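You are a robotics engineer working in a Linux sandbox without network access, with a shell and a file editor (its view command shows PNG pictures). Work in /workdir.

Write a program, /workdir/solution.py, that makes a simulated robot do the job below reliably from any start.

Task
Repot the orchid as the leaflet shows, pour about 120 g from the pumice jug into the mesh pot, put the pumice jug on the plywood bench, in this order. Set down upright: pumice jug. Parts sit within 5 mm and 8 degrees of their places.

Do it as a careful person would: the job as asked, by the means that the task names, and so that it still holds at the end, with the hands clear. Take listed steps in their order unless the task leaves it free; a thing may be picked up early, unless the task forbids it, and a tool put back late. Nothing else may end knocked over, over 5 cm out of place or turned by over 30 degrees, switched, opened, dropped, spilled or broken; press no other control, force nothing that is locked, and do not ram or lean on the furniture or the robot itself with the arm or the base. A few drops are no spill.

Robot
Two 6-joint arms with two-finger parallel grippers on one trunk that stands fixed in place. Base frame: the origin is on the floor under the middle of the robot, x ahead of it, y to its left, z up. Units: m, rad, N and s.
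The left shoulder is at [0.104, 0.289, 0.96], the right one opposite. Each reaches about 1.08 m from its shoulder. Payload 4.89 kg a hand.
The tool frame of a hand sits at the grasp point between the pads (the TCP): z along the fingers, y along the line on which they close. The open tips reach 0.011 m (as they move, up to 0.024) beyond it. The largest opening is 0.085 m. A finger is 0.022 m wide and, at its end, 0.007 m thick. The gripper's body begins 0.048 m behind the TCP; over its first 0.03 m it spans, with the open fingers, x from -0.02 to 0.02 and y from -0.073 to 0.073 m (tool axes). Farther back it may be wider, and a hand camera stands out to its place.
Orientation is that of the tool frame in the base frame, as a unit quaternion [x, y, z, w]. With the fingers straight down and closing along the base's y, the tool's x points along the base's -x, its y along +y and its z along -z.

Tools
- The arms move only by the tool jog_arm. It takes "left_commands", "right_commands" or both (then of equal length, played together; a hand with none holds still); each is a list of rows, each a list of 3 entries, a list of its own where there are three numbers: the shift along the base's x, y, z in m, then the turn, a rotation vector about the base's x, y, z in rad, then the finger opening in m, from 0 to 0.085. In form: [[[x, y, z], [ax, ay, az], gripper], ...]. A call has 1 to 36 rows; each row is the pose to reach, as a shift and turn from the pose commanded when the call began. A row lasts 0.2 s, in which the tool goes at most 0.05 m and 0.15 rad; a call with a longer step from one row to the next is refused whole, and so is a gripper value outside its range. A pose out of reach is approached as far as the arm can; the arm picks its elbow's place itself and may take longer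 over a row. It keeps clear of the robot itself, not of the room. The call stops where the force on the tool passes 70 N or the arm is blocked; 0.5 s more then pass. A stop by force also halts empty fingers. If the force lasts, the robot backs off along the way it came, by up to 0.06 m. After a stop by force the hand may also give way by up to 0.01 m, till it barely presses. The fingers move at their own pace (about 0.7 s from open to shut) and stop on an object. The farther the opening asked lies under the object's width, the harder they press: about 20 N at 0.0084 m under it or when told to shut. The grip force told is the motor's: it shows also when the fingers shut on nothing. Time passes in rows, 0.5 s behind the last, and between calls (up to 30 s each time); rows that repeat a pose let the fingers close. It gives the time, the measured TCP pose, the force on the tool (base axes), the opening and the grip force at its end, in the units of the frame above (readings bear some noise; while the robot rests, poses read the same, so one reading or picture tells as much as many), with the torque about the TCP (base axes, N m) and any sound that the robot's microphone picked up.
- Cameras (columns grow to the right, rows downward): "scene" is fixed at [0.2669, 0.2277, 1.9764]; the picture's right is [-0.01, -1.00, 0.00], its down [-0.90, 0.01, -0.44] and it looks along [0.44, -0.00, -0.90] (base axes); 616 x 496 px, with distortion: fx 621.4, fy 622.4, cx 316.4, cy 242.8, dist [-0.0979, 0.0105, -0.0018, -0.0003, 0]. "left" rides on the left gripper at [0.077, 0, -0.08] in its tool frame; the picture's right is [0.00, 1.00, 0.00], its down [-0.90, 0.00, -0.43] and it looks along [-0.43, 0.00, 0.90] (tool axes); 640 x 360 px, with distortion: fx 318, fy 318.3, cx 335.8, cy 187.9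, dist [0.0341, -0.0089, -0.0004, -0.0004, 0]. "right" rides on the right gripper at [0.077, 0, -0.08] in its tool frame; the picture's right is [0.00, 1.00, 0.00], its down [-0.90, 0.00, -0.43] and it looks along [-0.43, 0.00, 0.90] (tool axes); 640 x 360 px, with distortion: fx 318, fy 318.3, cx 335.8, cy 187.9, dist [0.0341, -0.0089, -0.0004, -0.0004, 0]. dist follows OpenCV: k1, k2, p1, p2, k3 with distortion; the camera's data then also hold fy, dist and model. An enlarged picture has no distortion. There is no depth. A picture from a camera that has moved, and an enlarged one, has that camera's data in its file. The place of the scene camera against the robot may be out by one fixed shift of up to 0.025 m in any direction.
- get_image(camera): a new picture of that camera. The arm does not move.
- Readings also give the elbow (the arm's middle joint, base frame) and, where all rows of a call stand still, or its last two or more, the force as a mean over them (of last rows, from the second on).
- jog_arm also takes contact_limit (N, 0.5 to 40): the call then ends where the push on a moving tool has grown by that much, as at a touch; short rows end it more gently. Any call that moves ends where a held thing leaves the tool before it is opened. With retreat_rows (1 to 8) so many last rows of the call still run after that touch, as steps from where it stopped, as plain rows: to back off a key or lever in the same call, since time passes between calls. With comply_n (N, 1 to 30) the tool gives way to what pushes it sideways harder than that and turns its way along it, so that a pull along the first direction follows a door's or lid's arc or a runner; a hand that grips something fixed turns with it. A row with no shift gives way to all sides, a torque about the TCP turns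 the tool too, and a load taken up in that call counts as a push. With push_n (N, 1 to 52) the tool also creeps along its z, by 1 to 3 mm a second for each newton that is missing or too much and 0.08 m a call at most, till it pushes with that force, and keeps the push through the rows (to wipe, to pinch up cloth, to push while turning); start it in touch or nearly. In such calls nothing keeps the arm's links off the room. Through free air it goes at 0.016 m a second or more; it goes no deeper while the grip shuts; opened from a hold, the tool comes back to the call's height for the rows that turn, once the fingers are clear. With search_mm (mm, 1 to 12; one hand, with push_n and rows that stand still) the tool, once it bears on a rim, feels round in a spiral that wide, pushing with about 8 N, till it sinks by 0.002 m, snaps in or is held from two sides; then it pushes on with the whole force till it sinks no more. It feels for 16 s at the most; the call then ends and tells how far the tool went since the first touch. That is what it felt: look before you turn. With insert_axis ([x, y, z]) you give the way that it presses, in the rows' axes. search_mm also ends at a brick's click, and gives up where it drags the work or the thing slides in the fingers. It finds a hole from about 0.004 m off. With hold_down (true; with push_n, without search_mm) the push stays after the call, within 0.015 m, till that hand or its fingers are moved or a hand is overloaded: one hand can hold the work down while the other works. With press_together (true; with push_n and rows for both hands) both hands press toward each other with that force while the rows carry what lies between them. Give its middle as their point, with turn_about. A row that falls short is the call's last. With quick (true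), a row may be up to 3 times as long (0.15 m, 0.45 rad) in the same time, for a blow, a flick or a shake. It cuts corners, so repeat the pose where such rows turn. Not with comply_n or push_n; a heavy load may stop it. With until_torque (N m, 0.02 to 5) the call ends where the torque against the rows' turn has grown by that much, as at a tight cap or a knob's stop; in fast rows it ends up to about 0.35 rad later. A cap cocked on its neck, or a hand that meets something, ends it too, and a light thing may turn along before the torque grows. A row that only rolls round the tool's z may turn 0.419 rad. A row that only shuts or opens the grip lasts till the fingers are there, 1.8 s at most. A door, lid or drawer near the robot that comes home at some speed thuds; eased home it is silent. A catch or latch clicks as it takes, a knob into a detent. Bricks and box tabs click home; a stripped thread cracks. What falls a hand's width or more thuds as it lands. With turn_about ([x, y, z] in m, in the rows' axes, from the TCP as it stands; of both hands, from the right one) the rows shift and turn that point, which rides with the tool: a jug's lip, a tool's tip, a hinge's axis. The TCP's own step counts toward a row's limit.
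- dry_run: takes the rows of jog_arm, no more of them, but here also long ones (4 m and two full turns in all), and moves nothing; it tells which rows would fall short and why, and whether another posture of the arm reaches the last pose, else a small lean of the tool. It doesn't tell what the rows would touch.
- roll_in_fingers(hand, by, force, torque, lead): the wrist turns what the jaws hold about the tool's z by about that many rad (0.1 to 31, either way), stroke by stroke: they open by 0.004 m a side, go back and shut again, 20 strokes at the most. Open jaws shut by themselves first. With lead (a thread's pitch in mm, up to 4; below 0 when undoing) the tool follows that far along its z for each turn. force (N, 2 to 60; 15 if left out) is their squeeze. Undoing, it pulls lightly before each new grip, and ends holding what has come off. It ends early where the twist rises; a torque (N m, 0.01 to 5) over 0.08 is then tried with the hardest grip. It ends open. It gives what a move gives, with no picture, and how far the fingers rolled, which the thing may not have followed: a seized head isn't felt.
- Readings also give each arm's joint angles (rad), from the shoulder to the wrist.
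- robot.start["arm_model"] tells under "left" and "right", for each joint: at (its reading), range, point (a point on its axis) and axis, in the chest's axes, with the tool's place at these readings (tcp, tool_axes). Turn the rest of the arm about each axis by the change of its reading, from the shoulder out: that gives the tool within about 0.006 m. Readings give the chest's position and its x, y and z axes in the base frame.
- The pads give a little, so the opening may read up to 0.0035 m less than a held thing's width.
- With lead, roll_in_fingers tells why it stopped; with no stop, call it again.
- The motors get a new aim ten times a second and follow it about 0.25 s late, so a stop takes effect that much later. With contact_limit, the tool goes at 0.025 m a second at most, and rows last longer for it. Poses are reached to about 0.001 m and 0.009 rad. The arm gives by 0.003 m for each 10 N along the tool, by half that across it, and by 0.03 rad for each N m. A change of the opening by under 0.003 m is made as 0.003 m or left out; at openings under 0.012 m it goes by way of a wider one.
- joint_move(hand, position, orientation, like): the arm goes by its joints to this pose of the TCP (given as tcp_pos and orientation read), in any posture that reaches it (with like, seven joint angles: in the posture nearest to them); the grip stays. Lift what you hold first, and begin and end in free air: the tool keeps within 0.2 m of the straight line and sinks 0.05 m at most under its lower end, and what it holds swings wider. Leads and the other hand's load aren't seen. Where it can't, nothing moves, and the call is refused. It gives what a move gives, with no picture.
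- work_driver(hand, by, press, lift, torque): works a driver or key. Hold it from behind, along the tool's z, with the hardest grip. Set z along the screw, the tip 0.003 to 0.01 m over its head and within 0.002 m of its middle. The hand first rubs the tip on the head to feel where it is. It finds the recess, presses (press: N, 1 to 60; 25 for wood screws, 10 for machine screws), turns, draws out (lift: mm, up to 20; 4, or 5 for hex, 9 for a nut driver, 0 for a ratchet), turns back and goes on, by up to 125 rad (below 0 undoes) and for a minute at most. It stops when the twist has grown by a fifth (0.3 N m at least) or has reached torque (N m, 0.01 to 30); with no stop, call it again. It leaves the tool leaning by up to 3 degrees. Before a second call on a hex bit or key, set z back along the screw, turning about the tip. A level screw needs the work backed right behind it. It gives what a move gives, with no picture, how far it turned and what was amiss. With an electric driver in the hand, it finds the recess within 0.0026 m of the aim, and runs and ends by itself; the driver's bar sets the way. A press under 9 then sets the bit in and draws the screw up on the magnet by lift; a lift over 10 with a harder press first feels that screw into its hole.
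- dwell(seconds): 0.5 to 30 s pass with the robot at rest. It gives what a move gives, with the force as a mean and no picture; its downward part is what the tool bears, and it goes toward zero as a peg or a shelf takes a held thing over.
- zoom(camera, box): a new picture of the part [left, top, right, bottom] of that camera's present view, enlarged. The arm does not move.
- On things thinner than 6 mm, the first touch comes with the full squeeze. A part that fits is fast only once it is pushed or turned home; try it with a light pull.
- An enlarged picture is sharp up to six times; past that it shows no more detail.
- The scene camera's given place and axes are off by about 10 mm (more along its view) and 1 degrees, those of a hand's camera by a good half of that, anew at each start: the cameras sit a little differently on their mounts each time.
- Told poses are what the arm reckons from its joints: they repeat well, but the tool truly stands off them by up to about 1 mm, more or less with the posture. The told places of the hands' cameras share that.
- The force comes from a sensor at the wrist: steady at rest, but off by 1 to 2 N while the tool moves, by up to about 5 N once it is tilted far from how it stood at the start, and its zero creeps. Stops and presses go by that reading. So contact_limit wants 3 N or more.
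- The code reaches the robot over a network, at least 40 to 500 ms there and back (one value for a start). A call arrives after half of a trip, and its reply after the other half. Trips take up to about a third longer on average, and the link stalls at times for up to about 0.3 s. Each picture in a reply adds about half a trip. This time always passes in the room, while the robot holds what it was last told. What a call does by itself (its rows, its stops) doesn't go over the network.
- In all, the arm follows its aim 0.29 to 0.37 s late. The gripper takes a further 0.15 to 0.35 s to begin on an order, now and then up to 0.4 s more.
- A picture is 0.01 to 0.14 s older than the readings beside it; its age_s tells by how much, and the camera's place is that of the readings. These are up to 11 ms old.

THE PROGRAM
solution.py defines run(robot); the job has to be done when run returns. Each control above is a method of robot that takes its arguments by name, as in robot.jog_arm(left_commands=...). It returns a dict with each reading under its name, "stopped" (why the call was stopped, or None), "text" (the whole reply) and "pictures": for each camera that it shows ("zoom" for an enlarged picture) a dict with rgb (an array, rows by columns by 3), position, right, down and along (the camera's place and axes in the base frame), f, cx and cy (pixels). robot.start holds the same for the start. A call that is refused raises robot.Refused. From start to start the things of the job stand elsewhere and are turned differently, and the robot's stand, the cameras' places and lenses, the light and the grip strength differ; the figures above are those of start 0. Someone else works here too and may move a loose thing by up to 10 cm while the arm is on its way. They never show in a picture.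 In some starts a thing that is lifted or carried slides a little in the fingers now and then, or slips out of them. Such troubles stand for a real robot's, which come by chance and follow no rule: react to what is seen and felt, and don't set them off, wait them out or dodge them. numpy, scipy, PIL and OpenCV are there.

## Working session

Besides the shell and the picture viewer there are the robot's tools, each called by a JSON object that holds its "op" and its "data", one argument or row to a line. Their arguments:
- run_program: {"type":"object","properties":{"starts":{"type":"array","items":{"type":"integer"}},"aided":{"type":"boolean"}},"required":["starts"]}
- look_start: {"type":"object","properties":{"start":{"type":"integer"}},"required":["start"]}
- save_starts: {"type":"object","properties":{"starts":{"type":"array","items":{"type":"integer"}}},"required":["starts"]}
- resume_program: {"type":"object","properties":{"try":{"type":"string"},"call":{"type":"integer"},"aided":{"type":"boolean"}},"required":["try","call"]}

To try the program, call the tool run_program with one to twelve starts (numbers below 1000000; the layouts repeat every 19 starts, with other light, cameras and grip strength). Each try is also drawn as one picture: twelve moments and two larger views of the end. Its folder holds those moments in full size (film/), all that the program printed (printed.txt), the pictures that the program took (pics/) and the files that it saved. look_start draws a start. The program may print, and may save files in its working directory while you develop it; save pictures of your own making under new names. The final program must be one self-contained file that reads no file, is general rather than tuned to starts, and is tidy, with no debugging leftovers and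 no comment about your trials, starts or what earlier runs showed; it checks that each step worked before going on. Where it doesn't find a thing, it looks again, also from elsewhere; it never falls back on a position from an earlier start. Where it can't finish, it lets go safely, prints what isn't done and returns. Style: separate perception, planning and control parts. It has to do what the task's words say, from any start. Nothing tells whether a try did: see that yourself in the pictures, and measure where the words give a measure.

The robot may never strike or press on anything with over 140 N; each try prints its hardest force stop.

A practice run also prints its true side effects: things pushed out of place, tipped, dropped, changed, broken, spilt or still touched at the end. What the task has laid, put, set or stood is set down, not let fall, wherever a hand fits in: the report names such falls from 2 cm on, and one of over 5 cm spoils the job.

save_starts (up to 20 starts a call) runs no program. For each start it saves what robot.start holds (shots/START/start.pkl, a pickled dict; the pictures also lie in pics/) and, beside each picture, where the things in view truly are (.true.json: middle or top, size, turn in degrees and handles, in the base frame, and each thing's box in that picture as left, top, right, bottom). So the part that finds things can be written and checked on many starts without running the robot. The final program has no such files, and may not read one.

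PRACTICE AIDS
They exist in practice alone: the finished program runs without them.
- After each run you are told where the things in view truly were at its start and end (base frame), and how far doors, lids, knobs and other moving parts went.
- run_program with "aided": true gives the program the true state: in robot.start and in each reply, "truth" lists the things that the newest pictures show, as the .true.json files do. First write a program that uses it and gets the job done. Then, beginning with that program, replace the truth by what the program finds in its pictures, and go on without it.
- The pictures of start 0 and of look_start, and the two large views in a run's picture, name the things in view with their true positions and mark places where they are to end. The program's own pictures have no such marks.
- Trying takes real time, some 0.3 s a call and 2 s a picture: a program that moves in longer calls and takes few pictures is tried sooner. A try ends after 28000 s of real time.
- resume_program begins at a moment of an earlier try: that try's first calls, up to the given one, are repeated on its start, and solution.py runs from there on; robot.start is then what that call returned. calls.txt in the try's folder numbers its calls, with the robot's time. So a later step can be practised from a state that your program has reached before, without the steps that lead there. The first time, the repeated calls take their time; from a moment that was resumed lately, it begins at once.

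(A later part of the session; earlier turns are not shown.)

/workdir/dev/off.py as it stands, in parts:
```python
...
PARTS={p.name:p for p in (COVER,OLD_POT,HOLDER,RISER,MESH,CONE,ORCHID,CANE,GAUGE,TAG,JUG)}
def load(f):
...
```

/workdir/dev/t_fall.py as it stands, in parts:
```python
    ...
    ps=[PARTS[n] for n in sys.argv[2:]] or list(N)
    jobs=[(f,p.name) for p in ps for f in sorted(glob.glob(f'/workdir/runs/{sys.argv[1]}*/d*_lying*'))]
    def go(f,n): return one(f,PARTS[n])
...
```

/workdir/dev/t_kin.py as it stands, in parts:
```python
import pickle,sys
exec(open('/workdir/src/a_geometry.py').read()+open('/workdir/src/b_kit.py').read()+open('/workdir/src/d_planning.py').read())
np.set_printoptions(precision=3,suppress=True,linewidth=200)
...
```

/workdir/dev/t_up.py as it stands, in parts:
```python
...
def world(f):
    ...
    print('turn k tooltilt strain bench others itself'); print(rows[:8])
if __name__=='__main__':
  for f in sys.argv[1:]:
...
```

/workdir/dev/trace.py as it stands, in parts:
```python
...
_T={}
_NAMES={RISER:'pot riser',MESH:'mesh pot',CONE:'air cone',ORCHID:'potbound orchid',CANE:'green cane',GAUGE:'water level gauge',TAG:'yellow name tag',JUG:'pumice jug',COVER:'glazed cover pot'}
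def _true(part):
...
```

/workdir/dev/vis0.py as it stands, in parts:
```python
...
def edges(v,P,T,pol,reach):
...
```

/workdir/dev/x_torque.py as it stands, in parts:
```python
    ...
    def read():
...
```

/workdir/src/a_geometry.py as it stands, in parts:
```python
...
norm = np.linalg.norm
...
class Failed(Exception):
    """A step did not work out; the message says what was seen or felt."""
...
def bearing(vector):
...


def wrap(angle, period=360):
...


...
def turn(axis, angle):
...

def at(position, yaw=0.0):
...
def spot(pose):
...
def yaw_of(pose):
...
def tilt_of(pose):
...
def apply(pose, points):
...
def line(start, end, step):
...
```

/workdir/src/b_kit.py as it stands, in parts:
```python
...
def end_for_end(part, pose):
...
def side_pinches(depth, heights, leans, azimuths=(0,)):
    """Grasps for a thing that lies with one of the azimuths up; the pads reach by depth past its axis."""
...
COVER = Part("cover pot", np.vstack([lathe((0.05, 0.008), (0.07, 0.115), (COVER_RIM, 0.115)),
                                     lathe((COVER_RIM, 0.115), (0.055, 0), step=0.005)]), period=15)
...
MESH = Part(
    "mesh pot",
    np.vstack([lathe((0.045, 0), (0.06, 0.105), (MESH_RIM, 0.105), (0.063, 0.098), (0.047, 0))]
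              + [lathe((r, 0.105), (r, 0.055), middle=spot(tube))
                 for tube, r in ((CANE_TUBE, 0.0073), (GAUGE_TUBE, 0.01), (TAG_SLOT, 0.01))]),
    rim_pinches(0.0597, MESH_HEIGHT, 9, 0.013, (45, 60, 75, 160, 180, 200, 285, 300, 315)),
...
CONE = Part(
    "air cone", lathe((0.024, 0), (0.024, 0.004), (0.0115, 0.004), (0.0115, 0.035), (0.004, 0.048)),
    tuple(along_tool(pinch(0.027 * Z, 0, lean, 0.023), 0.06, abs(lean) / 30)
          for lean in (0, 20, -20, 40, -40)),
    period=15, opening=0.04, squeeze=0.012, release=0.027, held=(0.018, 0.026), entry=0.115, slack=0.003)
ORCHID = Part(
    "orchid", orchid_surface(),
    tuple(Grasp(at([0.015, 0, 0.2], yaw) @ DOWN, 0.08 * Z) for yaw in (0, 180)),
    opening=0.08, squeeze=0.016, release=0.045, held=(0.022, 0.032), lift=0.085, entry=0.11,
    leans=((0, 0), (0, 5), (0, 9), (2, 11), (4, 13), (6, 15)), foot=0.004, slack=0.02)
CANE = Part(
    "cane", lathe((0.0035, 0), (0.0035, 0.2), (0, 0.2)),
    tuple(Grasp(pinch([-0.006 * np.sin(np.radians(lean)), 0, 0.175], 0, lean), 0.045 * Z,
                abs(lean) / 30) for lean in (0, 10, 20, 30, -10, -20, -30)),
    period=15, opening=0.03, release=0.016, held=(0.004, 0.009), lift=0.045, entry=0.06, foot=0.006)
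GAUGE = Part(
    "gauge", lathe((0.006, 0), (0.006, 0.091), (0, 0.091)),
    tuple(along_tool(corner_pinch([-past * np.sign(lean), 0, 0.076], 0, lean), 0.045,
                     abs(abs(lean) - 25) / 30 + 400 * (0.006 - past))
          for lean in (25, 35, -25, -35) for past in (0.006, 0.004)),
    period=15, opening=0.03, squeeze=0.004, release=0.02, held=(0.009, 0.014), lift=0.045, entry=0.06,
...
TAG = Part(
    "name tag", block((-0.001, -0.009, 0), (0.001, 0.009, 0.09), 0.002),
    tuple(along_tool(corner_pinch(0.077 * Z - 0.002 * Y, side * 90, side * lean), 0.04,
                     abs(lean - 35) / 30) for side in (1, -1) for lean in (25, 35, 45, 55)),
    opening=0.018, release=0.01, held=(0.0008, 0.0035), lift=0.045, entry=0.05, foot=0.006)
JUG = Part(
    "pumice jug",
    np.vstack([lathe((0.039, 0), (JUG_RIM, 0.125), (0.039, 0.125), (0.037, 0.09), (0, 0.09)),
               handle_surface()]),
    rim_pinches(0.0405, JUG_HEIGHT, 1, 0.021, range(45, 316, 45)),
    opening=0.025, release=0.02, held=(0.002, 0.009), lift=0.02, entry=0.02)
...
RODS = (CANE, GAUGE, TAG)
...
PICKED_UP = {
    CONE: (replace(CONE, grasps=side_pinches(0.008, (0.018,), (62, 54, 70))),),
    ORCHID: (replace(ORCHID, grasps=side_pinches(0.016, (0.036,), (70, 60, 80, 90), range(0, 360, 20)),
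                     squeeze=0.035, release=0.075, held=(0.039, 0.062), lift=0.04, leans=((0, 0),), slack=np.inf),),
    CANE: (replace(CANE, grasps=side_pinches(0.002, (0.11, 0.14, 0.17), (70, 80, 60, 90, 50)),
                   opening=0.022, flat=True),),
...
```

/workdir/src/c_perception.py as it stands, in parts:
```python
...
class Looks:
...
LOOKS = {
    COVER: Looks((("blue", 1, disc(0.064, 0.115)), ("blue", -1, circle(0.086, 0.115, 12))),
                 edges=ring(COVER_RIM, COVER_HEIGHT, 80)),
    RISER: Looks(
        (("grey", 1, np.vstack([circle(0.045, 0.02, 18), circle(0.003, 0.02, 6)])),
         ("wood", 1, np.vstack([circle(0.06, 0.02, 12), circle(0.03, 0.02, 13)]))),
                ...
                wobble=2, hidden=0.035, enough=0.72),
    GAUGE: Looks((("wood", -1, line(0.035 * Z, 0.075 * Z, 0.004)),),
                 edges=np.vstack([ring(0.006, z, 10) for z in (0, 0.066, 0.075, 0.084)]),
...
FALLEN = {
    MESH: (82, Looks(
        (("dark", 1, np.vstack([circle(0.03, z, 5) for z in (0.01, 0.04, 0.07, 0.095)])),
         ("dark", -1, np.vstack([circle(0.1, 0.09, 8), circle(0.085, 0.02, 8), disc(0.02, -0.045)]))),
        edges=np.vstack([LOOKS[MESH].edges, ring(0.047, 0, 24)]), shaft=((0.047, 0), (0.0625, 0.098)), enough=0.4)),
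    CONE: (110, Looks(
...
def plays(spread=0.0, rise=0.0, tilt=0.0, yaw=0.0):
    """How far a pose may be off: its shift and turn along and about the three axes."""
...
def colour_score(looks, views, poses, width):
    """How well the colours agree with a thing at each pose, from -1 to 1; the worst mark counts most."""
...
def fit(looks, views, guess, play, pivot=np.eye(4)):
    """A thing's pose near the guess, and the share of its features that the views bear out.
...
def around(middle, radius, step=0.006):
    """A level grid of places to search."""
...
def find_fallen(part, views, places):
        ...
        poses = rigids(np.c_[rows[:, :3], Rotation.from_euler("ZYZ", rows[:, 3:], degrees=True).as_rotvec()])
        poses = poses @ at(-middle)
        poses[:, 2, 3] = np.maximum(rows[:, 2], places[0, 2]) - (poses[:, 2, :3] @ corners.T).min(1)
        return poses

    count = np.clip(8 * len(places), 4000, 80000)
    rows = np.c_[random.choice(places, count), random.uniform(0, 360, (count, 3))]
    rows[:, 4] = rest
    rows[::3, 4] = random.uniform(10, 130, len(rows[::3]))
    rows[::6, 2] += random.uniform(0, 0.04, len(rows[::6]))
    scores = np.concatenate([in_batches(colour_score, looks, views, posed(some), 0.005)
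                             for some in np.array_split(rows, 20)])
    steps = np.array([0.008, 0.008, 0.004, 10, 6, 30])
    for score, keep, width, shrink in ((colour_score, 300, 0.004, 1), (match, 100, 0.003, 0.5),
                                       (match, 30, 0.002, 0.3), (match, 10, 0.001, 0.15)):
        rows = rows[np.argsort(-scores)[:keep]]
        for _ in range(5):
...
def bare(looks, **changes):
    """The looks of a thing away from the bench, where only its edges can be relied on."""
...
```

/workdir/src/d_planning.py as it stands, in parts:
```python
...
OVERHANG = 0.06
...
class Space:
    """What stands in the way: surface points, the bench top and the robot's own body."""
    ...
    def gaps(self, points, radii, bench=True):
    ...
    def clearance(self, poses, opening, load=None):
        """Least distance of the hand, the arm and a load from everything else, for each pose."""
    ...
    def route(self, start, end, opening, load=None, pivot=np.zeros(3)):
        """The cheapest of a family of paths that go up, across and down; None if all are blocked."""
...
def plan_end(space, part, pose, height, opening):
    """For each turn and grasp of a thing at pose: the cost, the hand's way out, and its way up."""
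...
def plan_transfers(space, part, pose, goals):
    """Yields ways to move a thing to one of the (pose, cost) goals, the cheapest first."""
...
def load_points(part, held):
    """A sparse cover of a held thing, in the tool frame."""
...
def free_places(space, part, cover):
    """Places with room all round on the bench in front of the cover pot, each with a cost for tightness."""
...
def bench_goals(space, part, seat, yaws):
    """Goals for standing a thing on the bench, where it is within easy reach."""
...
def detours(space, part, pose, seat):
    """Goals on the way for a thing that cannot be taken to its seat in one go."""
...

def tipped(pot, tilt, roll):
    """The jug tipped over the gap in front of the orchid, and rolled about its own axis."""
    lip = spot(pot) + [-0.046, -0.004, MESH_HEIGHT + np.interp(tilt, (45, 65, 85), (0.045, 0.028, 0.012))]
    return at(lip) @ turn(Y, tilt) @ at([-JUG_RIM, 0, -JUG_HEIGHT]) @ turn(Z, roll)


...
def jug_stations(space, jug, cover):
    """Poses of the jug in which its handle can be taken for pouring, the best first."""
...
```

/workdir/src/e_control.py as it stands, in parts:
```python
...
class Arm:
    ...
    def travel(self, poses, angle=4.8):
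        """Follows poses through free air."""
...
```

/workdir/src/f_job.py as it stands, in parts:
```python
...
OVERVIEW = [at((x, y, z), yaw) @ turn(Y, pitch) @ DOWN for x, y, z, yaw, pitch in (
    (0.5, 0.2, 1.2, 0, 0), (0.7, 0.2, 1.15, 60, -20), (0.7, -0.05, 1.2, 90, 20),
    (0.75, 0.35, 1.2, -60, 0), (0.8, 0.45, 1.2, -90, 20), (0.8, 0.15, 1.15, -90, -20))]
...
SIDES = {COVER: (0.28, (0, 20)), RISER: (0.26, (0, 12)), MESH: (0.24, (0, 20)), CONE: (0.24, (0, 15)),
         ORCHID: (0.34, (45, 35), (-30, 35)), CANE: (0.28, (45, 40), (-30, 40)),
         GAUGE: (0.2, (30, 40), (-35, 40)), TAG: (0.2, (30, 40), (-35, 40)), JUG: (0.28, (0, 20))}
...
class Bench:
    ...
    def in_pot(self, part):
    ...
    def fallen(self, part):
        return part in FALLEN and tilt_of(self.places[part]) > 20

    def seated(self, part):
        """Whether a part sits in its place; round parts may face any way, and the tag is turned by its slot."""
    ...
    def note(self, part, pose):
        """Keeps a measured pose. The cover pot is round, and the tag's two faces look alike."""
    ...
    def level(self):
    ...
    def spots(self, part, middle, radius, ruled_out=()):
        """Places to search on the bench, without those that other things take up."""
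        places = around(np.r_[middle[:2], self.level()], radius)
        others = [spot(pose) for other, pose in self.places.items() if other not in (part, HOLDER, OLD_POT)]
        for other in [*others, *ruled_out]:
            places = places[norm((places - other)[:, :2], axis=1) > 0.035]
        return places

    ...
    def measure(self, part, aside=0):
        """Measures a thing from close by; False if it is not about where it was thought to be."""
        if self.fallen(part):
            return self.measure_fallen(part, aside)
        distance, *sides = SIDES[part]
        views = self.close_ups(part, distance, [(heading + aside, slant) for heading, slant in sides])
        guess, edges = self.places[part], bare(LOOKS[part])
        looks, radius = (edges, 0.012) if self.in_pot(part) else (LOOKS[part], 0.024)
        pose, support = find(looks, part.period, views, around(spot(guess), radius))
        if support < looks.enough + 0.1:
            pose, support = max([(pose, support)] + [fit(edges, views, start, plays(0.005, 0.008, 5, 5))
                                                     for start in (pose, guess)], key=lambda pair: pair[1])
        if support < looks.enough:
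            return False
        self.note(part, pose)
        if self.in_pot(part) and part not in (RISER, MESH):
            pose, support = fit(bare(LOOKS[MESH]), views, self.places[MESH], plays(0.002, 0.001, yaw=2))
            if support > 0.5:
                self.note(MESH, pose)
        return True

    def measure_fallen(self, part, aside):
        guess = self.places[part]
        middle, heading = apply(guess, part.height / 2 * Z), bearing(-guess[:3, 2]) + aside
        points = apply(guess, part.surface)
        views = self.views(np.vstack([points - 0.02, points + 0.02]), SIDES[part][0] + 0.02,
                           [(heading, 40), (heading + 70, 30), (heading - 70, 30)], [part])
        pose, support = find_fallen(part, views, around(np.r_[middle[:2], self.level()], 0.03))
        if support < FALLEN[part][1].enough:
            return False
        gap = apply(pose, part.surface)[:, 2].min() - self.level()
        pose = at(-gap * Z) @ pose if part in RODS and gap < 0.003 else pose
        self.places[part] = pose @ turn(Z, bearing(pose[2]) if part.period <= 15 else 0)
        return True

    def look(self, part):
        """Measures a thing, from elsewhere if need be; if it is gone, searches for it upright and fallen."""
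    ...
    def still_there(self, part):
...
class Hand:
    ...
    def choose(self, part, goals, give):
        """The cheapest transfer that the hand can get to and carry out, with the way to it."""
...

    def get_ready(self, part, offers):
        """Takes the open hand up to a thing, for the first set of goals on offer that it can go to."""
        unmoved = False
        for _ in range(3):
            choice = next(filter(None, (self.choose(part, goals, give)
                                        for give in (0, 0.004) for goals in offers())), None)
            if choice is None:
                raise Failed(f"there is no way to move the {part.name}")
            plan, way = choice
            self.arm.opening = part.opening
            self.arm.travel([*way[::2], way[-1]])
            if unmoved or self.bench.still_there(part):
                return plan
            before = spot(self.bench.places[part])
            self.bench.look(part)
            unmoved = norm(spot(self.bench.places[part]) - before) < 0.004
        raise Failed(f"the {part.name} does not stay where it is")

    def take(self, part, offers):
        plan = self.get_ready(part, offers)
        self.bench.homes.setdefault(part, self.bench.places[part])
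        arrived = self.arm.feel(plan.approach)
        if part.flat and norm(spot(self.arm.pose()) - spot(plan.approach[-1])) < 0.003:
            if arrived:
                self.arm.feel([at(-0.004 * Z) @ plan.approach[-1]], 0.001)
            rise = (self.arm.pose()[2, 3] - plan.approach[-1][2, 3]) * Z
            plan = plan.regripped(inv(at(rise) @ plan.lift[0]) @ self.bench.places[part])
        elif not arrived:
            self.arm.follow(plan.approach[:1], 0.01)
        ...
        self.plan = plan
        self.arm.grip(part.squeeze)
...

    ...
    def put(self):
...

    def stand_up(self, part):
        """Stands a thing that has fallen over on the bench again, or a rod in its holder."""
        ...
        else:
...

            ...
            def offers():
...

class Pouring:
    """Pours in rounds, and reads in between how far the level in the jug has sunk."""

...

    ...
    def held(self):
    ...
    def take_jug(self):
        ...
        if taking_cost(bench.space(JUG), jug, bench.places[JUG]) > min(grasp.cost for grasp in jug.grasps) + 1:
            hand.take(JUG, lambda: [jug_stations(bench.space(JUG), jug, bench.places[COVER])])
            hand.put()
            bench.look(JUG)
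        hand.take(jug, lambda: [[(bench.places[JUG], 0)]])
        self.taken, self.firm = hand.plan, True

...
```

View /workdir/pics/v.png

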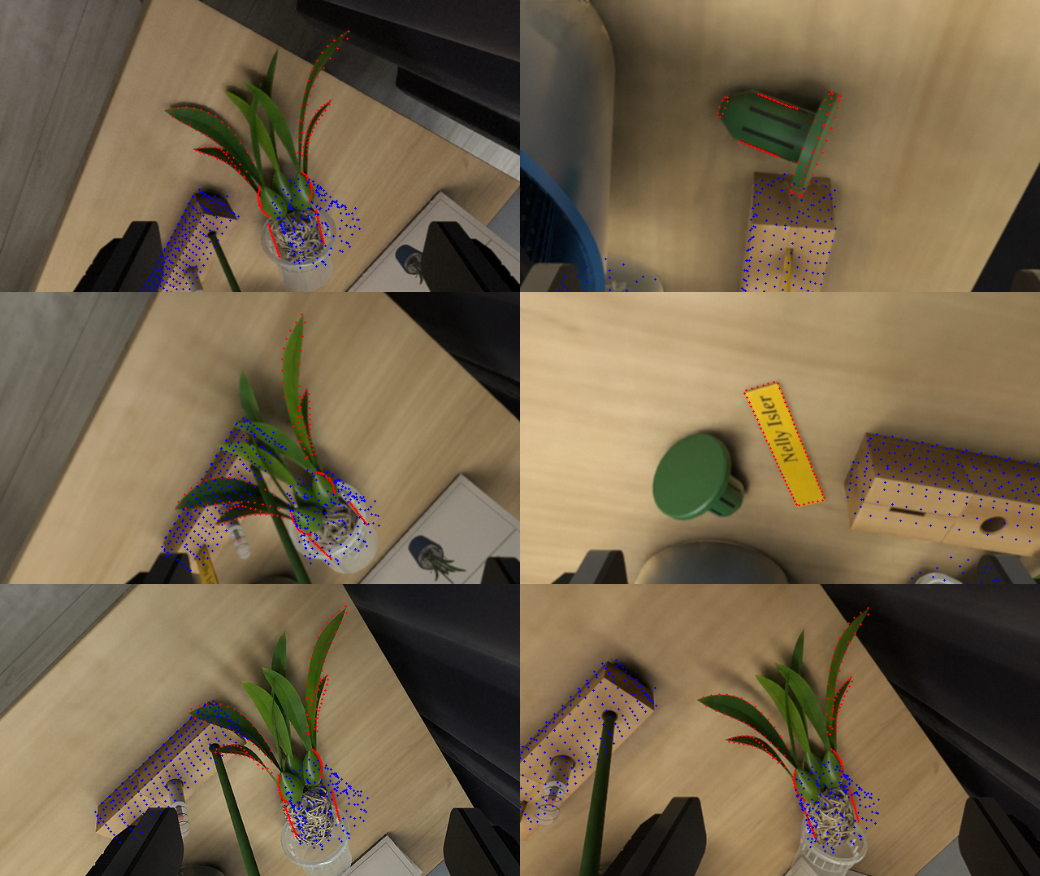

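```bash
cd /workdir; cp -r src /tmp/src_ctx_start; python3 - <<'EOF'
import re
f=open('src/f_job.py').read()
a=f.index("    def get_ready(self, part, offers):"); b=f.index("        self.bench.homes.setdefault(part, self.bench.places[part])")
f=f[:a]+'''    def get_ready(self, part, offers):
        """Takes the open hand up to a thing, for the first offer of a handling and goals that it can carry out."""
        unmoved = False
        for _ in range(3):
            choice = next(filter(None, (self.choose(*offer, give) for give in (0, 0.004) for offer in offers())), None)
            if choice is None:
                raise Failed(f"there is no way to move the {part.name}")
            plan, way = choice
            self.arm.opening = plan.part.opening
            self.arm.travel([*way[::2], way[-1]])
            if unmoved or self.bench.still_there(part):
                return plan
            before = spot(self.bench.places[part])
            self.bench.look(part)
            unmoved = norm(spot(self.bench.places[part]) - before) < 0.004
        raise Failed(f"the {part.name} does not stay where it is")

    def take(self, thing, offers):
        plan = self.get_ready(thing, offers)
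        part = plan.part
'''+f[b:]
a=f.index("    def stand_up(self, part):"); b=f.index("class Pouring:")
f=f[:a]+'''    def offers(self, part):
        """Ways to handle a part, each with goals: its seat, or else stops on the way there."""
        bench = self.bench
        space, pose, seat = bench.space(part), bench.places[part], bench.seat(part)
        if bench.fallen(part):
            yield from rescues(space, part, pose, seat, bench.homes.get(part, seat))
            return
        if norm(spot(seat) - spot(pose)) < 0.012:
            part = replace(part, lift=0.004, entry=0.004)
        elif bench.in_pot(part):
            part = replace(part, lift=part.entry)
        yield part, [(seat, 0)]
        yield from product([part], detours(space, part, pose, seat))

    def install(self, part):
        """Moves a part until it is seen to sit in its place."""
        for _ in range(5):
            self.bench.look(part)
            if self.bench.seated(part):
                return
            self.take(part, partial(self.offers, part))
            self.put()
        raise Failed(f"the {part.name} does not sit in its place")


'''+f[b:]
f=f.replace("hand.take(JUG, lambda: [jug_stations(bench.space(JUG), jug, bench.places[COVER])])","hand.take(JUG, lambda: [(JUG, jug_stations(bench.space(JUG), jug, bench.places[COVER]))])")
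f=f.replace("hand.take(jug, lambda: [[(bench.places[JUG], 0)]])","hand.take(JUG, lambda: [(jug, [(bench.places[JUG], 0)])])")
f=f.replace('''        places = around(np.r_[middle[:2], self.level()], radius)
''','''        places = around(np.r_[middle[:2], self.level()], radius)
        places = places[(places[:, 0] > self.edges[0]) & (places[:, 1] < self.edges[1] + OVERHANG)]
''')
f=f.replace("return part in FALLEN and tilt_of(self.places[part]) > 20","return part in FALLEN and tilt_of(self.places[part]) > (20 if self.in_pot(part) else 10)")
f=f.replace('''        self.places[part] = pose @ turn(Z, bearing(pose[2]) if part.period <= 15 else 0)
''','''        if part == CANE and tilt_of(pose) > 60:
            pose = min(pose, end_for_end(part, pose), key=partial(taking_cost, self.space(part), *PICKED_UP[part]))
        self.places[part] = pose @ turn(Z, bearing(pose[2]) if part.period <= 15 else 0)
''')
open('src/f_job.py','w').write(f)
d=open('src/d_planning.py').read()
d=d.replace('''def tipped(pot, tilt, roll):''','''def lying_goals(space, part, pose, seat):
    """Goals for laying a fallen thing down in the open, with its top toward the arm."""
    middle, low = apply(pose, part.height / 2 * Z), apply(pose, part.surface)[:, 2].min()
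    goals = []
    for (place, cost), aside in product(free_places(space, part, seat), (0, 60, -60)):
        swing = bearing(space.arm.base - place) + aside - bearing(pose[:3, 2])
        goal = at(place + (middle[2] - low) * Z, swing) @ at(-middle) @ pose
        room = space.gaps(apply(goal, part.surface), 0.0, bench=False)
        if room > 0.02 and apply(goal, part.surface)[:, 0].min() > space.bench[0] and norm(place - middle) > 0.05:
            goals.append((goal, cost + abs(aside) / 100))
    return sorted(goals, key=lambda pair: pair[1])[:4]


def rescues(space, part, pose, seat, home):
    """Handlings and goals for a fallen thing: upright on the bench or in its hole, or else to a roomier place."""
    if part in RODS:
        upright = [(at(apply(home, 0.015 * Z) - 0.015 * Z, yaw_of(home)), 0)]
    else:
        upright = bench_goals(space, part, seat, range(0, 360, 45))
    for goals in (upright, [(seat, 0)], lying_goals(space, part, pose, seat)):
        yield from product((part, *PICKED_UP.get(part, ())), [goals])


def tipped(pot, tilt, roll):''')
open('src/d_planning.py','w').write(d)
EOF
cd dev; cat > t_cover.py <<'EOF'
from t_up import *
rng=np.random.default_rng(int(os.environ.get('SEED',0)))
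def sample(b,part):
    home=b.places[part]; sp=b.space(part)
    for _ in range(500):
        mid=spot(home)+np.r_[rng.normal(size=2)*0.07,0]+rng.uniform(0,0.5)*(spot(b.seat(part))-spot(home))
        roll=rng.uniform(0,360) if part==MESH else rng.choice([90,-90]) if part==ORCHID else rng.choice([0,180]) if part==TAG else 180
        P=turn(Z,rng.uniform(0,360))@turn(Y,FALLEN[part][0])@turn(Z,roll)@at(-part.height/2*Z)
        P=at([*mid[:2],b.level()-apply(P,part.surface)[:,2].min()])@P
        pts=apply(P,part.surface)
        if part==ORCHID:
            P=at((b.level()-pts[part.surface[:,2]<0.07][:,2].min())*Z)@P; pts=apply(P,part.surface)
        if sp.tree.query(pts)[0].min()>0.003 and mid[0]>b.edges[0]+0.02 and mid[1]<b.edges[1]-0.02: return P
def step(j,b,part):
    h=j.hand
    if part==CANE and b.fallen(part):
        P=b.places[part]; P=min(P,end_for_end(part,P),key=partial(taking_cost,b.space(part),*PICKED_UP[part])); b.places[part]=P@turn(Z,bearing(P[2]))
    for give in (0,0.004):
        for n,offer in enumerate(h.offers(part)):
            c=h.choose(*offer,give)
            if c: return c[0],give
    return None,None
if __name__=='__main__':
  runs=sorted(glob.glob('/workdir/runs/05[13]_start*'))
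  for name in sys.argv[2:]:
    part=PARTS[name]; res=Counter(); t0=time.time(); bad=[]
    for k in range(int(sys.argv[1])):
        r=runs[k%len(runs)]; fs=sorted(glob.glob(r+'/*look_'+name.replace(' ','')+'*'))
        if not fs: continue
        j,b,_=world(fs[0].replace('/workdir/runs/','')); b.homes[part]=b.places[part]; b.places[part]=P=sample(b,part); j.arm.aim=OVERVIEW[0]; out=[]
        for n in range(3):
            plan,give=step(j,b,part)
            if plan is None: out.append('X'); bad.append((fs[0],P)); break
            b.places[part]=plan.goal
            out.append(('lie' if b.fallen(part) else 'seat' if b.seated(part) else 'up')+('*' if give else ''))
            if not b.fallen(part): break
        res[' '.join(out)]+=1
    print(name,dict(res),round(time.time()-t0),'s',flush=True); pickle.dump(bad,open(f'/tmp/bad_{name[:3]}.pkl','wb'))
EOF
(python3 t_cover.py 24 "air cone" "name tag" gauge > /tmp/o1 2>&1 &) ; timeout 560 python3 t_cover.py 24 orchid cane "mesh pot"; cat /tmp/o1
```

```text
air cone {'X': 15, 'up': 1, 'lie up': 6, 'lie lie lie': 2} 139 s
name tag {'lie* up': 1, 'up': 7, 'X': 8, 'lie up': 2, 'lie lie lie': 2} 39 s
```

```bash
cd /workdir/dev; cat /tmp/o1; pgrep -fa t_cover; cat > t_why.py <<'EOF'
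from t_up import *
name=sys.argv[1]; part=PARTS[name]
for f,P in pickle.load(open(f'/tmp/bad_{name[:3]}.pkl','rb'))[:int(sys.argv[2])]:
    j,b,_=world(f.replace('/workdir/runs/','')); b.places[part]=P; sp=b.space(part)
    mid=apply(P,part.height/2*Z); near=min((cKDTree(apply(Q,p.surface)).query(mid)[0],p.name) for p,Q in b.places.items() if p!=part)
    out=[]
    for h in (part,*PICKED_UP.get(part,())):
        tk=plan_end(sp,h,P,h.lift,h.opening)[0]; out.append(int(np.isfinite(tk).sum()))
    cl=cKDTree(b.clutter).query(mid)[0]
    print(f[14:26],'mid',(mid-spot(b.places[COVER]))*1000,'axis rel',round(wrap(bearing(P[:3,2])-bearing(sp.arm.base-mid))),'near',near[1],round(near[0]*1000),'clutter',round(cl*1000),'takes',out,'lying goals',len(lying_goals(sp,part,P,b.seat(part))))
EOF
python3 t_why.py "air cone" 15; python3 t_why.py "name tag" 8
```

```text
air cone {'X': 15, 'up': 1, 'lie up': 6, 'lie lie lie': 2} 139 s
name tag {'lie* up': 1, 'up': 7, 'X': 8, 'lie up': 2, 'lie lie lie': 2} 39 s
051_start201 mid [-150.1  -13.9   15.7] axis rel -148 near holder 79 clutter 271 takes [0, 0] lying goals 4
051_start202 mid [-98.9 108.3  15.7] axis rel 94 near holder 27 clutter 278 takes [0, 0] lying goals 4
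051_start203 mid [-120.4  -74.4   15.7] axis rel -150 near cover pot 83 clutter 289 takes [0, 0] lying goals 4
053_start154 mid [  8.2 195.2  15.7] axis rel -53 near old pot 31 clutter 184 takes [0, 0] lying goals 4
053_start170 mid [-184.4  224.1   15.7] axis rel -123 near holder 21 clutter 378 takes [0, 0] lying goals 4
053_start176 mid [-87.   37.7  15.7] axis rel -142 near cover pot 37 clutter 199 takes [0, 0] lying goals 4
053_start207 mid [  38.8 -261.8   15.7] axis rel -165 near pumice jug 156 clutter 136 takes [0, 0] lying goals 4
051_start201 mid [ -67.  -157.4   15.7] axis rel -174 near cover pot 112 clutter 208 takes [0, 0] lying goals 4
051_start202 mid [ 81.5 -29.8  15.7] axis rel 3 near cover pot 29 clutter 95 takes [0, 0] lying goals 4
051_start203 mid [-85.  157.7  15.7] axis rel 112 near holder 41 clutter 230 takes [0, 0] lying goals 4
051_start206 mid [-50.6  81.8  15.7] axis rel -176 near cover pot 38 clutter 220 takes [0, 0] lying goals 4
051_start207 mid [ -83.3 -259.7   15.7] axis rel -166 near pumice jug 44 clutter 157 takes [0, 0] lying goals 4
053_start154 mid [ 45.  131.5  15.7] axis rel -160 near cover pot 80 clutter 147 takes [0, 0] lying goals 4
053_start170 mid [-79.7  71.2  15.7] axis rel -142 near holder 45 clutter 230 takes [0, 0] lying goals 4
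053_start176 mid [ -68.2 -106.6   15.7] axis rel -69 near cover pot 68 clutter 165 takes [0, 0] lying goals 4
051_start203 mid [-21.2  68.1   1. ] axis rel 48 near cover pot 16 clutter 174 takes [0, 0, 0] lying goals 4
051_start206 mid [-47.7  55.3   1. ] axis rel -116 near cover pot 18 clutter 218 takes [0, 0, 0] lying goals 4
051_start201 mid [-107.8  -28.2    1. ] axis rel -161 near cover pot 55 clutter 232 takes [0, 0, 0] lying goals 4
051_start202 mid [-65.4  45.8   1. ] axis rel -130 near cover pot 24 clutter 242 takes [0, 0, 0] lying goals 4
051_start204 mid [-86.3   4.6   1. ] axis rel 83 near cover pot 31 clutter 229 takes [0, 0, 0] lying goals 4
051_start206 mid [-125.5   -8.8    1. ] axis rel -82 near cover pot 70 clutter 286 takes [0, 0, 0] lying goals 4
051_start207 mid [-80.7  50.8   1. ] axis rel -134 near cover pot 40 clutter 243 takes [0, 0, 0] lying goals 4
053_start154 mid [-89.3  58.7   1. ] axis rel -113 near holder 38 clutter 284 takes [0, 0, 0] lying goals 4
```

```bash
cd /workdir; pkill -f t_cover; sed -i 's/side_pinches(0.008, (0.018,), (62, 54, 70))/side_pinches(0.008, (0.016,), (62, 54, 70, 85, 100, 115))/' src/b_kit.py; cd dev; cat > t_dbg2.py <<'EOF'
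from t_cover import *
name=sys.argv[2]; part=PARTS[name]
runs=sorted(glob.glob('/workdir/runs/05[13]_start*'))
for k in range(int(sys.argv[1])):
    r=runs[k%len(runs)]; fs=sorted(glob.glob(r+'/*look_'+name.replace(' ','')+'*'))
    if not fs: continue
    j,b,_=world(fs[0].replace('/workdir/runs/','')); b.homes[part]=b.places[part]; P=sample(b,part); j.arm.aim=OVERVIEW[0]
    g=lying_goals(b.space(part),part,P,b.seat(part))
    if not g: print('no lying goals'); continue
    b.places[part]=P=g[0][0]; sp=b.space(part); out=[]
    for h,goals in j.hand.offers(part):
        t=time.time(); tk=plan_end(sp,h,P,h.lift,h.opening)[0]
        if not np.isfinite(tk).any(): continue
        plans=list(islice(plan_transfers(sp,h,P,goals),6)); rr=''
        for plan in plans:
            a=sp.route(plan.lift[-1], plan.entry[0], h.held[1], load_points(h, plan.held),spot(plan.held)) is not None
            w=a and b.space().route(j.arm.aim,plan.approach[0],h.opening) is not None
            rr+='Y' if w else 'w' if a else 'c'
            if w: break
        out.append((int(np.isfinite(tk).sum()),len(goals),len(plans),rr,round(time.time()-t)))
        if 'Y' in rr: break
    print(r[-12:],fmt(P),out,flush=True)
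EOF
(timeout 500 python3 t_dbg2.py 11 "air cone" > /tmp/o1 2>&1 ;timeout 200 python3 t_dbg2.py 11 "name tag" >> /tmp/o1 2>&1 ) & timeout 500 python3 t_dbg2.py 11 orchid; wait; cat /tmp/o1
```

```text
051_start201 [757.9 -81.3 766.5] yaw -125.7 tilt 90.0 [(11, 24, 3, 'Y', 3)]
051_start202 [862.7 -8.1 766.2] yaw -118.1 tilt 90.0 [(9, 24, 3, 'Y', 2)]
051_start203 [757.8 -82.8 766.7] yaw -125.8 tilt 90.0 [(17, 24, 6, 'Y', 4)]
051_start204 [814.5 14.5 766.7] yaw -118.3 tilt 90.0 [(13, 24, 6, 'Y', 2)]
051_start206 [749.6 -80.5 766.9] yaw 54.0 tilt 90.0 [(18, 24, 6, 'Y', 8)]
051_start207 [749.4 -82.6 766.4] yaw 53.9 tilt 90.0 [(20, 24, 6, 'Y', 8)]
053_start153 [770.3 97.8 766.1] yaw -114.4 tilt 90.0 [(8, 24, 3, 'Y', 4)]
053_start154 [802.3 -45.3 766.7] yaw 57.9 tilt 90.0 [(13, 24, 3, 'Y', 4)]
no lying goals
053_start176 [800.1 -78.0 766.0] yaw 56.1 tilt 90.0 [(11, 24, 3, 'Y', 3)]
053_start179 [694.8 -130.3 767.0] yaw 49.1 tilt 90.0 [(22, 24, 6, 'Y', 4)]
051_start201 [623.7 -22.0 763.4] yaw 141.9 tilt 110.0 [(47, 3, 0, '', 6), (47, 1, 0, '', 3), (47, 4, 6, 'Y', 10)]
051_start202 [721.2 8.9 763.1] yaw 148.1 tilt 110.0 [(1, 3, 3, 'Y', 0)]
051_start203 [623.7 -23.0 763.6] yaw 141.8 tilt 110.0 [(46, 3, 0, '', 5), (46, 1, 0, '', 2), (46, 4, 6, 'Y', 9)]
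051_start204 [673.1 31.6 763.6] yaw 147.6 tilt 110.0 [(1, 3, 3, 'Y', 0)]
051_start206 [575.1 -21.6 763.7] yaw 139.4 tilt 110.0 [(46, 3, 0, '', 2), (46, 1, 0, '', 1), (46, 4, 6, 'Y', 5)]
051_start207 [574.6 -52.5 763.2] yaw 137.4 tilt 110.0 [(42, 3, 0, '', 2), (42, 1, 0, '', 1), (42, 4, 6, 'Y', 4)]
053_start153 [625.8 109.5 763.0] yaw 151.2 tilt 110.0 [(1, 3, 3, 'Y', 1)]
053_start154 [624.2 8.2 763.6] yaw 143.9 tilt 110.0 [(1, 3, 3, 'Y', 1)]
053_start170 [721.2 10.1 763.4] yaw 148.2 tilt 110.0 [(1, 3, 3, 'Y', 1)]
053_start176 [622.4 -113.5 762.9] yaw 136.5 tilt 110.0 [(36, 3, 0, '', 2), (36, 1, 0, '', 1), (36, 4, 6, 'Y', 2)]
053_start179 [524.6 -124.7 763.9] yaw 130.5 tilt 110.0 [(43, 3, 0, '', 4), (43, 1, 0, '', 1), (43, 4, 6, 'Y', 4)]
051_start201 [640.9 -53.8 740.5] yaw 140.8 tilt 90.0 [(16, 1, 2, 'Y', 1)]
051_start202 [739.8 -20.9 740.2] yaw 147.0 tilt 90.0 [(16, 1, 3, 'Y', 0)]
051_start203 [640.8 -55.1 740.7] yaw -102.7 tilt 90.0 [(16, 1, 2, 'Y', 0)]
051_start204 [691.5 0.8 740.7] yaw -97.0 tilt 90.0 [(16, 1, 3, 'Y', 0)]
051_start206 [591.6 -54.2 740.9] yaw 138.3 tilt 90.0 [(16, 1, 2, 'Y', 0)]
051_start207 [590.5 -87.2 740.4] yaw -107.1 tilt 90.0 [(16, 1, 2, 'Y', 1)]
053_start153 [644.8 77.5 740.1] yaw 149.6 tilt 90.0 [(16, 1, 2, 'Y', 0)]
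053_start154 [641.8 -23.6 740.7] yaw 142.7 tilt 90.0 [(15, 1, 2, 'Y', 0)]
053_start170 [739.8 -20.3 740.6] yaw 147.1 tilt 90.0 [(12, 1, 3, 'Y', 0)]
053_start179 [540.6 -98.5 741.0] yaw -110.6 tilt 90.0 [(16, 1, 0, '', 0), (16, 1, 0, '', 0), (16, 4, 6, 'Y', 1)]
```

```bash
cd /workdir/dev; cat > t_dbg3.py <<'EOF'
from t_cover import *
part=CONE
j,b,_=world(sorted(glob.glob('/workdir/runs/051_start201/*look_aircone*'))[0].replace('/workdir/runs/',''))
P=sample(b,part); P=lying_goals(b.space(part),part,P,b.seat(part))[0][0]; sp=b.space(part)
g=bench_goals(sp,part,b.seat(part),[0])[0][0]
for depth,hh in ((0.008,0.016),(0.008,0.018),(0.008,0.021),(0.004,0.021),(0.008,0.024)):
    h=replace(CONE,grasps=side_pinches(depth,(hh,),(45,54,62,70,85,100,115)))
    print(depth,hh,'take',np.isfinite(plan_end(sp,h,P,h.lift,h.opening)[0]).sum(0),'place',np.isfinite(plan_end(sp,h,g,h.entry,h.release)[0]).sum(0))
    it=Space(sp.arm,np.array([0.3,2,0]),[apply(g,part.surface)])
    print('   itself',[round(it.clearance((g@turn(Z,150)@q.tool)[None],h.release)[0]*1000,1) for q in h.grasps[::2]],'tips',[(apply(q.tool,np.array([[0.011,0,0.0235],[-0.011,0,0.0235]]))[:,[0,2]]*1000).round(0).tolist() for q in h.grasps[:6:4]])
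EOF
python3 t_dbg3.py
```

```text
0.008 0.016 take [0 2 1 3 5 5 5 5 5 3 5 3 4 3] place [8 8 0 0 0 0 0 0 0 0 0 0 0 0]
   itself [np.float64(-1.8), np.float64(-2.3), np.float64(-1.8), np.float64(-4.2), np.float64(-3.1), np.float64(-3.5), np.float64(-4.2)] tips [[[-8.0, 16.0], [8.0, 1.0]], [[-8.0, 16.0], [3.0, -3.0]]]
0.008 0.018 take [0 2 2 3 5 5 5 5 5 3 5 3 3 2] place [8 8 7 0 0 0 0 0 0 0 0 0 0 0]
   itself [np.float64(0.2), np.float64(-1.8), np.float64(-2.4), np.float64(-2.3), np.float64(-4.1), np.float64(-3.4), np.float64(-4.1)] tips [[[-8.0, 18.0], [8.0, 3.0]], [[-8.0, 18.0], [3.0, -1.0]]]
0.008 0.021 take [0 1 1 2 5 5 5 5 5 3 3 2 3 2] place [8 8 7 0 6 0 0 0 0 0 0 0 0 0]
   itself [np.float64(2.2), np.float64(1.0), np.float64(-0.8), np.float64(-2.0), np.float64(-3.1), np.float64(-4.5), np.float64(-3.7)] tips [[[-8.0, 21.0], [8.0, 6.0]], [[-8.0, 21.0], [3.0, 2.0]]]
0.004 0.021 take [0 2 3 3 5 5 5 5 5 3 5 3 4 3] place [8 8 7 0 6 0 0 0 0 0 0 0 0 0]
   itself [np.float64(2.2), np.float64(0.9), np.float64(-0.9), np.float64(-2.1), np.float64(-3.3), np.float64(-4.2), np.float64(-3.9)] tips [[[-4.0, 21.0], [12.0, 6.0]], [[-4.0, 21.0], [7.0, 2.0]]]
0.008 0.024 take [0 1 1 2 3 3 3 3 3 2 3 2 3 2] place [8 9 7 0 6 0 0 0 0 0 0 0 0 0]
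   itself [np.float64(2.3), np.float64(2.2), np.float64(2.1), np.float64(0.6), np.float64(-1.5), np.float64(-4.9), np.float64(-4.8)] tips [[[-8.0, 24.0], [8.0, 9.0]], [[-8.0, 24.0], [3.0, 5.0]]]
```

```bash
cd /workdir; sed -i 's/side_pinches(0.008, (0.016,), (62, 54, 70, 85, 100, 115))/side_pinches(0.007, (0.025,), (54, 62, 45, 85, 105))/' src/b_kit.py; cd dev; (timeout 550 python3 t_cover.py 20 "air cone" > /tmp/o1 2>&1 &) ; cat > t_su.py <<'EOF'
from off import *
import re
from collections import defaultdict
rows=defaultdict(list)
for f in sorted(glob.glob('/workdir/runs/05[1-5]_start*/*_look_*.pkl')):
    if not any(k in f for k in ('gauge','nametag','cane')): continue
    d=load(f); p=d['part']; P=d['places'][p]
    if tilt_of(P)>25 or not d['views']: continue
    inpot=norm((spot(P)-spot(d['places'][COVER]))[:2])<0.07
    if inpot: continue
    vs=d['views'][-2:]
    t=(d.get('true') or {}).get({'gauge':'water level gauge','name tag':'yellow name tag','cane':'green cane'}[p.name])
    good='?' if t is None else 'ok' if norm(apply(P,p.height/2*Z)-t['centre'])<0.006 else 'BAD'
    L=LOOKS[p]
    if p==GAUGE: L=replace(L,marks=L.marks+(('yellow',-1,L.marks[0][2]),('green',-1,L.marks[0][2])))
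    su=fit(bare(LOOKS[p]),vs,P,plays(0.0005,0.0005,0.3,0.5))[1]
    rows[p.name,good].append((round(su,2),round(float(colour_score(L,vs,P[None],0.001)[0]),2)))
for k,v in sorted(rows.items()): print(k,' '.join(f'{a}/{b}' for a,b in sorted(v)))
EOF
timeout 550 python3 t_su.py; cat /tmp/o1
```

```text
('cane', '?') 0.94/0.8 0.95/0.78 0.96/0.79 0.96/0.8 0.96/0.8 0.96/0.8 0.98/0.79 0.98/0.8 0.99/0.78 0.99/0.78 0.99/0.8
('cane', 'BAD') 0.21/-0.22 0.24/-0.41 0.24/0.04 0.25/-0.4 0.25/-0.22 0.25/0.11 0.26/-0.41 0.26/-0.23 0.26/0.22 0.31/-0.21 0.37/-0.12 0.43/-0.11
('cane', 'ok') 0.81/0.39 0.87/0.37 0.88/0.38 0.92/0.66 0.93/0.79 0.94/0.64 0.95/0.64 0.95/0.66 0.96/0.65 0.99/0.71
('gauge', '?') 0.86/0.44 0.9/0.48 0.9/0.54 0.91/0.44 0.91/0.5 0.91/0.56 0.92/0.43 0.92/0.48 0.92/0.56 0.92/0.61 0.93/0.5 0.93/0.69 0.96/0.47 0.96/0.56
('gauge', 'BAD') 0.25/-0.11 0.56/-0.15 0.59/-0.21 0.61/-0.18 0.63/-0.17 0.64/-0.15 0.67/-0.19
('gauge', 'ok') 0.8/0.51 0.85/0.5 0.88/0.48 0.89/0.48 0.9/0.46 0.93/0.4
('name tag', '?') 0.9/0.55 0.91/0.59 0.94/0.6 0.97/0.64 0.98/0.56 0.98/0.59 0.99/0.57 0.99/0.61 0.99/0.62 1.0/0.57
('name tag', 'BAD') 0.05/-0.7 0.09/-0.8 0.1/-0.8 0.11/-0.8 0.15/-0.8 0.16/-0.8 0.16/-0.63 0.72/-0.63 0.74/-0.8 0.8/-0.8 0.86/-0.8
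('name tag', 'ok') 0.95/0.6 0.95/0.63 0.95/0.7 0.99/0.68
```

```bash
cd /workdir; python3 - <<'EOF'
f=open('src/f_job.py').read()
f=f.replace('''        if support < looks.enough:
            return False
        self.note(part, pose)
''','''        if support < looks.enough or colour_score(looks, views, pose[None], 0.001)[0] < 0:
            return False
        self.note(part, pose)
''')
open('src/f_job.py','w').write(f)
c=open('src/c_perception.py').read()
c=c.replace('''GAUGE: Looks((("wood", -1, line(0.035 * Z, 0.075 * Z, 0.004)),),''','''GAUGE: Looks(tuple((colour, -1, line(0.035 * Z, 0.075 * Z, 0.004)) for colour in ("wood", "yellow")),''')
c=c.replace("rows[::3, 4] = random.uniform(10, 130, len(rows[::3]))","rows[::3, 4] = random.uniform(0, 130, len(rows[::3]))")
open('src/c_perception.py','w').write(c)
EOF
cd dev; cat > t_su.py <<'EOF'
from off import *
from collections import defaultdict
rows=defaultdict(list)
for f in sorted(glob.glob('/workdir/runs/0[45]*_start*/*_look_*.pkl')):
    try: d=load(f)
    except Exception as e: continue
    p=d['part']; P=d['places'][p]
    if tilt_of(P)>25 or not d['views'] or p in (CANE,TAG): continue
    if norm((spot(P)-spot(d['places'][COVER]))[:2])<0.07: continue
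    vs=d['views'][-len(SIDES[p])+1:]
    rows[p.name].append((round(float(colour_score(LOOKS[p],vs,P[None],0.001)[0]),2),f[14:34]))
for k,v in sorted(rows.items()): print(k,len(v),sorted(v)[:12:1] if k!='gauge' else [a for a,_ in sorted(v)[:16]])
EOF
timeout 550 python3 t_su.py; cat /tmp/o1
```

```text
air cone 40 [(-0.36, '055_start5/d014_look'), (-0.36, '055_start5/d015_look'), (-0.33, '051_start207/d015_lo'), (-0.33, '051_start207/d016_lo'), (-0.33, '055_start3/d014_look'), (-0.33, '055_start3/d015_look'), (0.47, '055_start5/d017_look'), (0.56, '051_start202/d013_lo'), (0.62, '042_start110/d012_lo'), (0.63, '043_start123/d017_lo'), (0.63, '051_start207/d013_lo'), (0.63, '051_start207/d018_lo')]
gauge 38 [-0.33, -0.32, -0.3, -0.29, -0.27, -0.26, -0.21, 0.29, 0.34, 0.34, 0.35, 0.37, 0.37, 0.38, 0.38, 0.39]
mesh pot 30 [(-0.13, '043_start123/d010_lo'), (-0.05, '043_start123/d011_lo'), (0.34, '053_start207/d009_lo'), (0.35, '051_start207/d009_lo'), (0.4, '042_start101/d008_lo'), (0.4, '043_start123/d013_lo'), (0.4, '053_start170/d009_lo'), (0.41, '043_start116/d008_lo'), (0.41, '043_start123/d008_lo'), (0.42, '042_start114/d008_lo'), (0.43, '051_start204/d009_lo'), (0.43, '055_start1/d008_look')]
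orchid 54 [(-0.8, '053_start207/d022_lo'), (-0.8, '053_start207/d023_lo'), (-0.8, '053_start207/d027_lo'), (-0.8, '053_start207/d028_lo'), (-0.8, '053_start207/d029_lo'), (-0.8, '053_start207/d031_lo'), (-0.8, '053_start207/d033_lo'), (-0.8, '053_start207/d034_lo'), (-0.8, '053_start207/d035_lo'), (-0.8, '053_start207/d037_lo'), (-0.8, '053_start207/d039_lo'), (-0.8, '055_start1/d020_look')]
pumice jug 88 [(0.02, '043_start136/d032_lo'), (0.03, '051_start207/d039_lo'), (0.03, '051_start207/d041_lo'), (0.04, '051_start207/d035_lo'), (0.04, '051_start207/d037_lo'), (0.2, '042_start114/d035_lo'), (0.2, '042_start114/d054_lo'), (0.21, '042_start103/d061_lo'), (0.22, '042_start101/d064_lo'), (0.22, '042_start103/d029_lo'), (0.24, '042_start101/d032_lo'), (0.24, '043_start121/d035_lo')]
riser 31 [(-0.28, '043_start123/d004_lo'), (-0.28, '053_start154/d007_lo'), (-0.28, '053_start154/d008_lo'), (-0.22, '053_start154/d005_lo'), (-0.19, '051_start202/d005_lo'), (-0.18, '053_start154/d010_lo'), (0.01, '053_start170/d005_lo'), (0.23, '053_start179/d005_lo'), (0.34, '051_start204/d005_lo'), (0.36, '051_start207/d005_lo'), (0.37, '053_start207/d005_lo'), (0.4, '053_start176/d005_lo')]
```

```bash
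cd /workdir; python3 - <<'EOF'
f=open('src/f_job.py').read()
f=f.replace("if support < looks.enough or colour_score(looks, views, pose[None], 0.001)[0] < 0:","if support < looks.enough or part in RODS and colour_score(looks, views, pose[None], 0.001)[0] < 0:")
open('src/f_job.py','w').write(f)
EOF
sleep 120; cat /tmp/o1; pgrep -fa t_cover; grep -h "SEAT" runs/05[13]*/log.txt | grep mesh | cut -c1-140; grep -h "TIP\|POURED" runs/05[13]*/log.txt | awk '{printf "%s ", $2=="TIP"? "T"$3 : $3} /POURED 0.0/{printf "\n"}'
```

```text
air cone {'X': 8, 'lie up': 8, 'up': 4} 77 s
  255 look mesh pot [779.4 161.9 766.9] yaw 0.3 tilt 0.0 su 0.83 SEAT [-0.4  0.5 -0.6] 0.3 True
  268 look mesh pot [880.5 160.8 766.4] yaw -0.8 tilt 0.0 su 0.81 SEAT [ 0.9  0.1 -0.8] -0.8 True
  269 look mesh pot [779.8 160.9 767.2] yaw -0.3 tilt 0.0 su 0.85 SEAT [ 0.6  0.1 -0.5] -0.3 True
  241 look mesh pot [831.3 213.7 766.7] yaw 3.9 tilt 0.0 su 0.83 SEAT [ 0.5  1.5 -1. ] 3.9 True
  260 look mesh pot [730.9 163.1 767.3] yaw 1.0 tilt 0.0 su 0.81 SEAT [ 0.6  1.3 -0.6] 1.0 True
  240 look mesh pot [729.4 162.8 767.2] yaw 2.1 tilt 0.0 su 0.80 SEAT [-0.1  1.2 -0.2] 2.1 True
  238 look mesh pot [780.3 260.4 767.8] yaw -0.4 tilt 0.0 su 0.84 SEAT [ 0.4 -0.3  0.7] -0.4 True
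  314 look mesh pot [780.6 161.5 767.3] yaw 0.1 tilt 0.0 su 0.82 SEAT [ 0.7  0.2 -0.4] 0.1 True
  269 look mesh pot [879.8 162.0 767.0] yaw 1.2 tilt 0.0 su 0.80 SEAT [-0.5  0.9 -0.5] 1.2 True
  258 look mesh pot [780.0 162.0 766.9] yaw -3.4 tilt 0.0 su 0.73 SEAT [ 0.3  0.6 -0.1] -3.4 True
  237 look mesh pot [679.4 212.5 768.0] yaw 0.4 tilt 0.0 su 0.84 SEAT [-0.2  0.5 -0.1] 0.4 True
  238 look mesh pot [730.1 161.4 767.3] yaw 1.5 tilt 0.0 su 0.84 SEAT [ 0.6 -0.2 -0.1] 1.5 True
0.0 
T9 81.9 T4 104.2 T3 114.5 T1 T1 127.6 0.0 
T9 98.5 T3 110.1 T2 116.5 0.0 
T9 2.2 T9 5.9 T9 100.8 T3 119.9 0.0 
T9 113.1 T1 121.3 0.0 
T9 90.4 T4 109.9 T2 114.1 T1 118.6 0.0 
T9 73.9 T5 93.2 T4 103.9 T3 126.9 0.0 
T9 82.8 T4 105.8 T3 110.2 T2 129.6 0.0 
T9 106.7 T3 113.2 T1 119.3 0.0 
T9 91.9 T4 112.9 T2 118.4 
```

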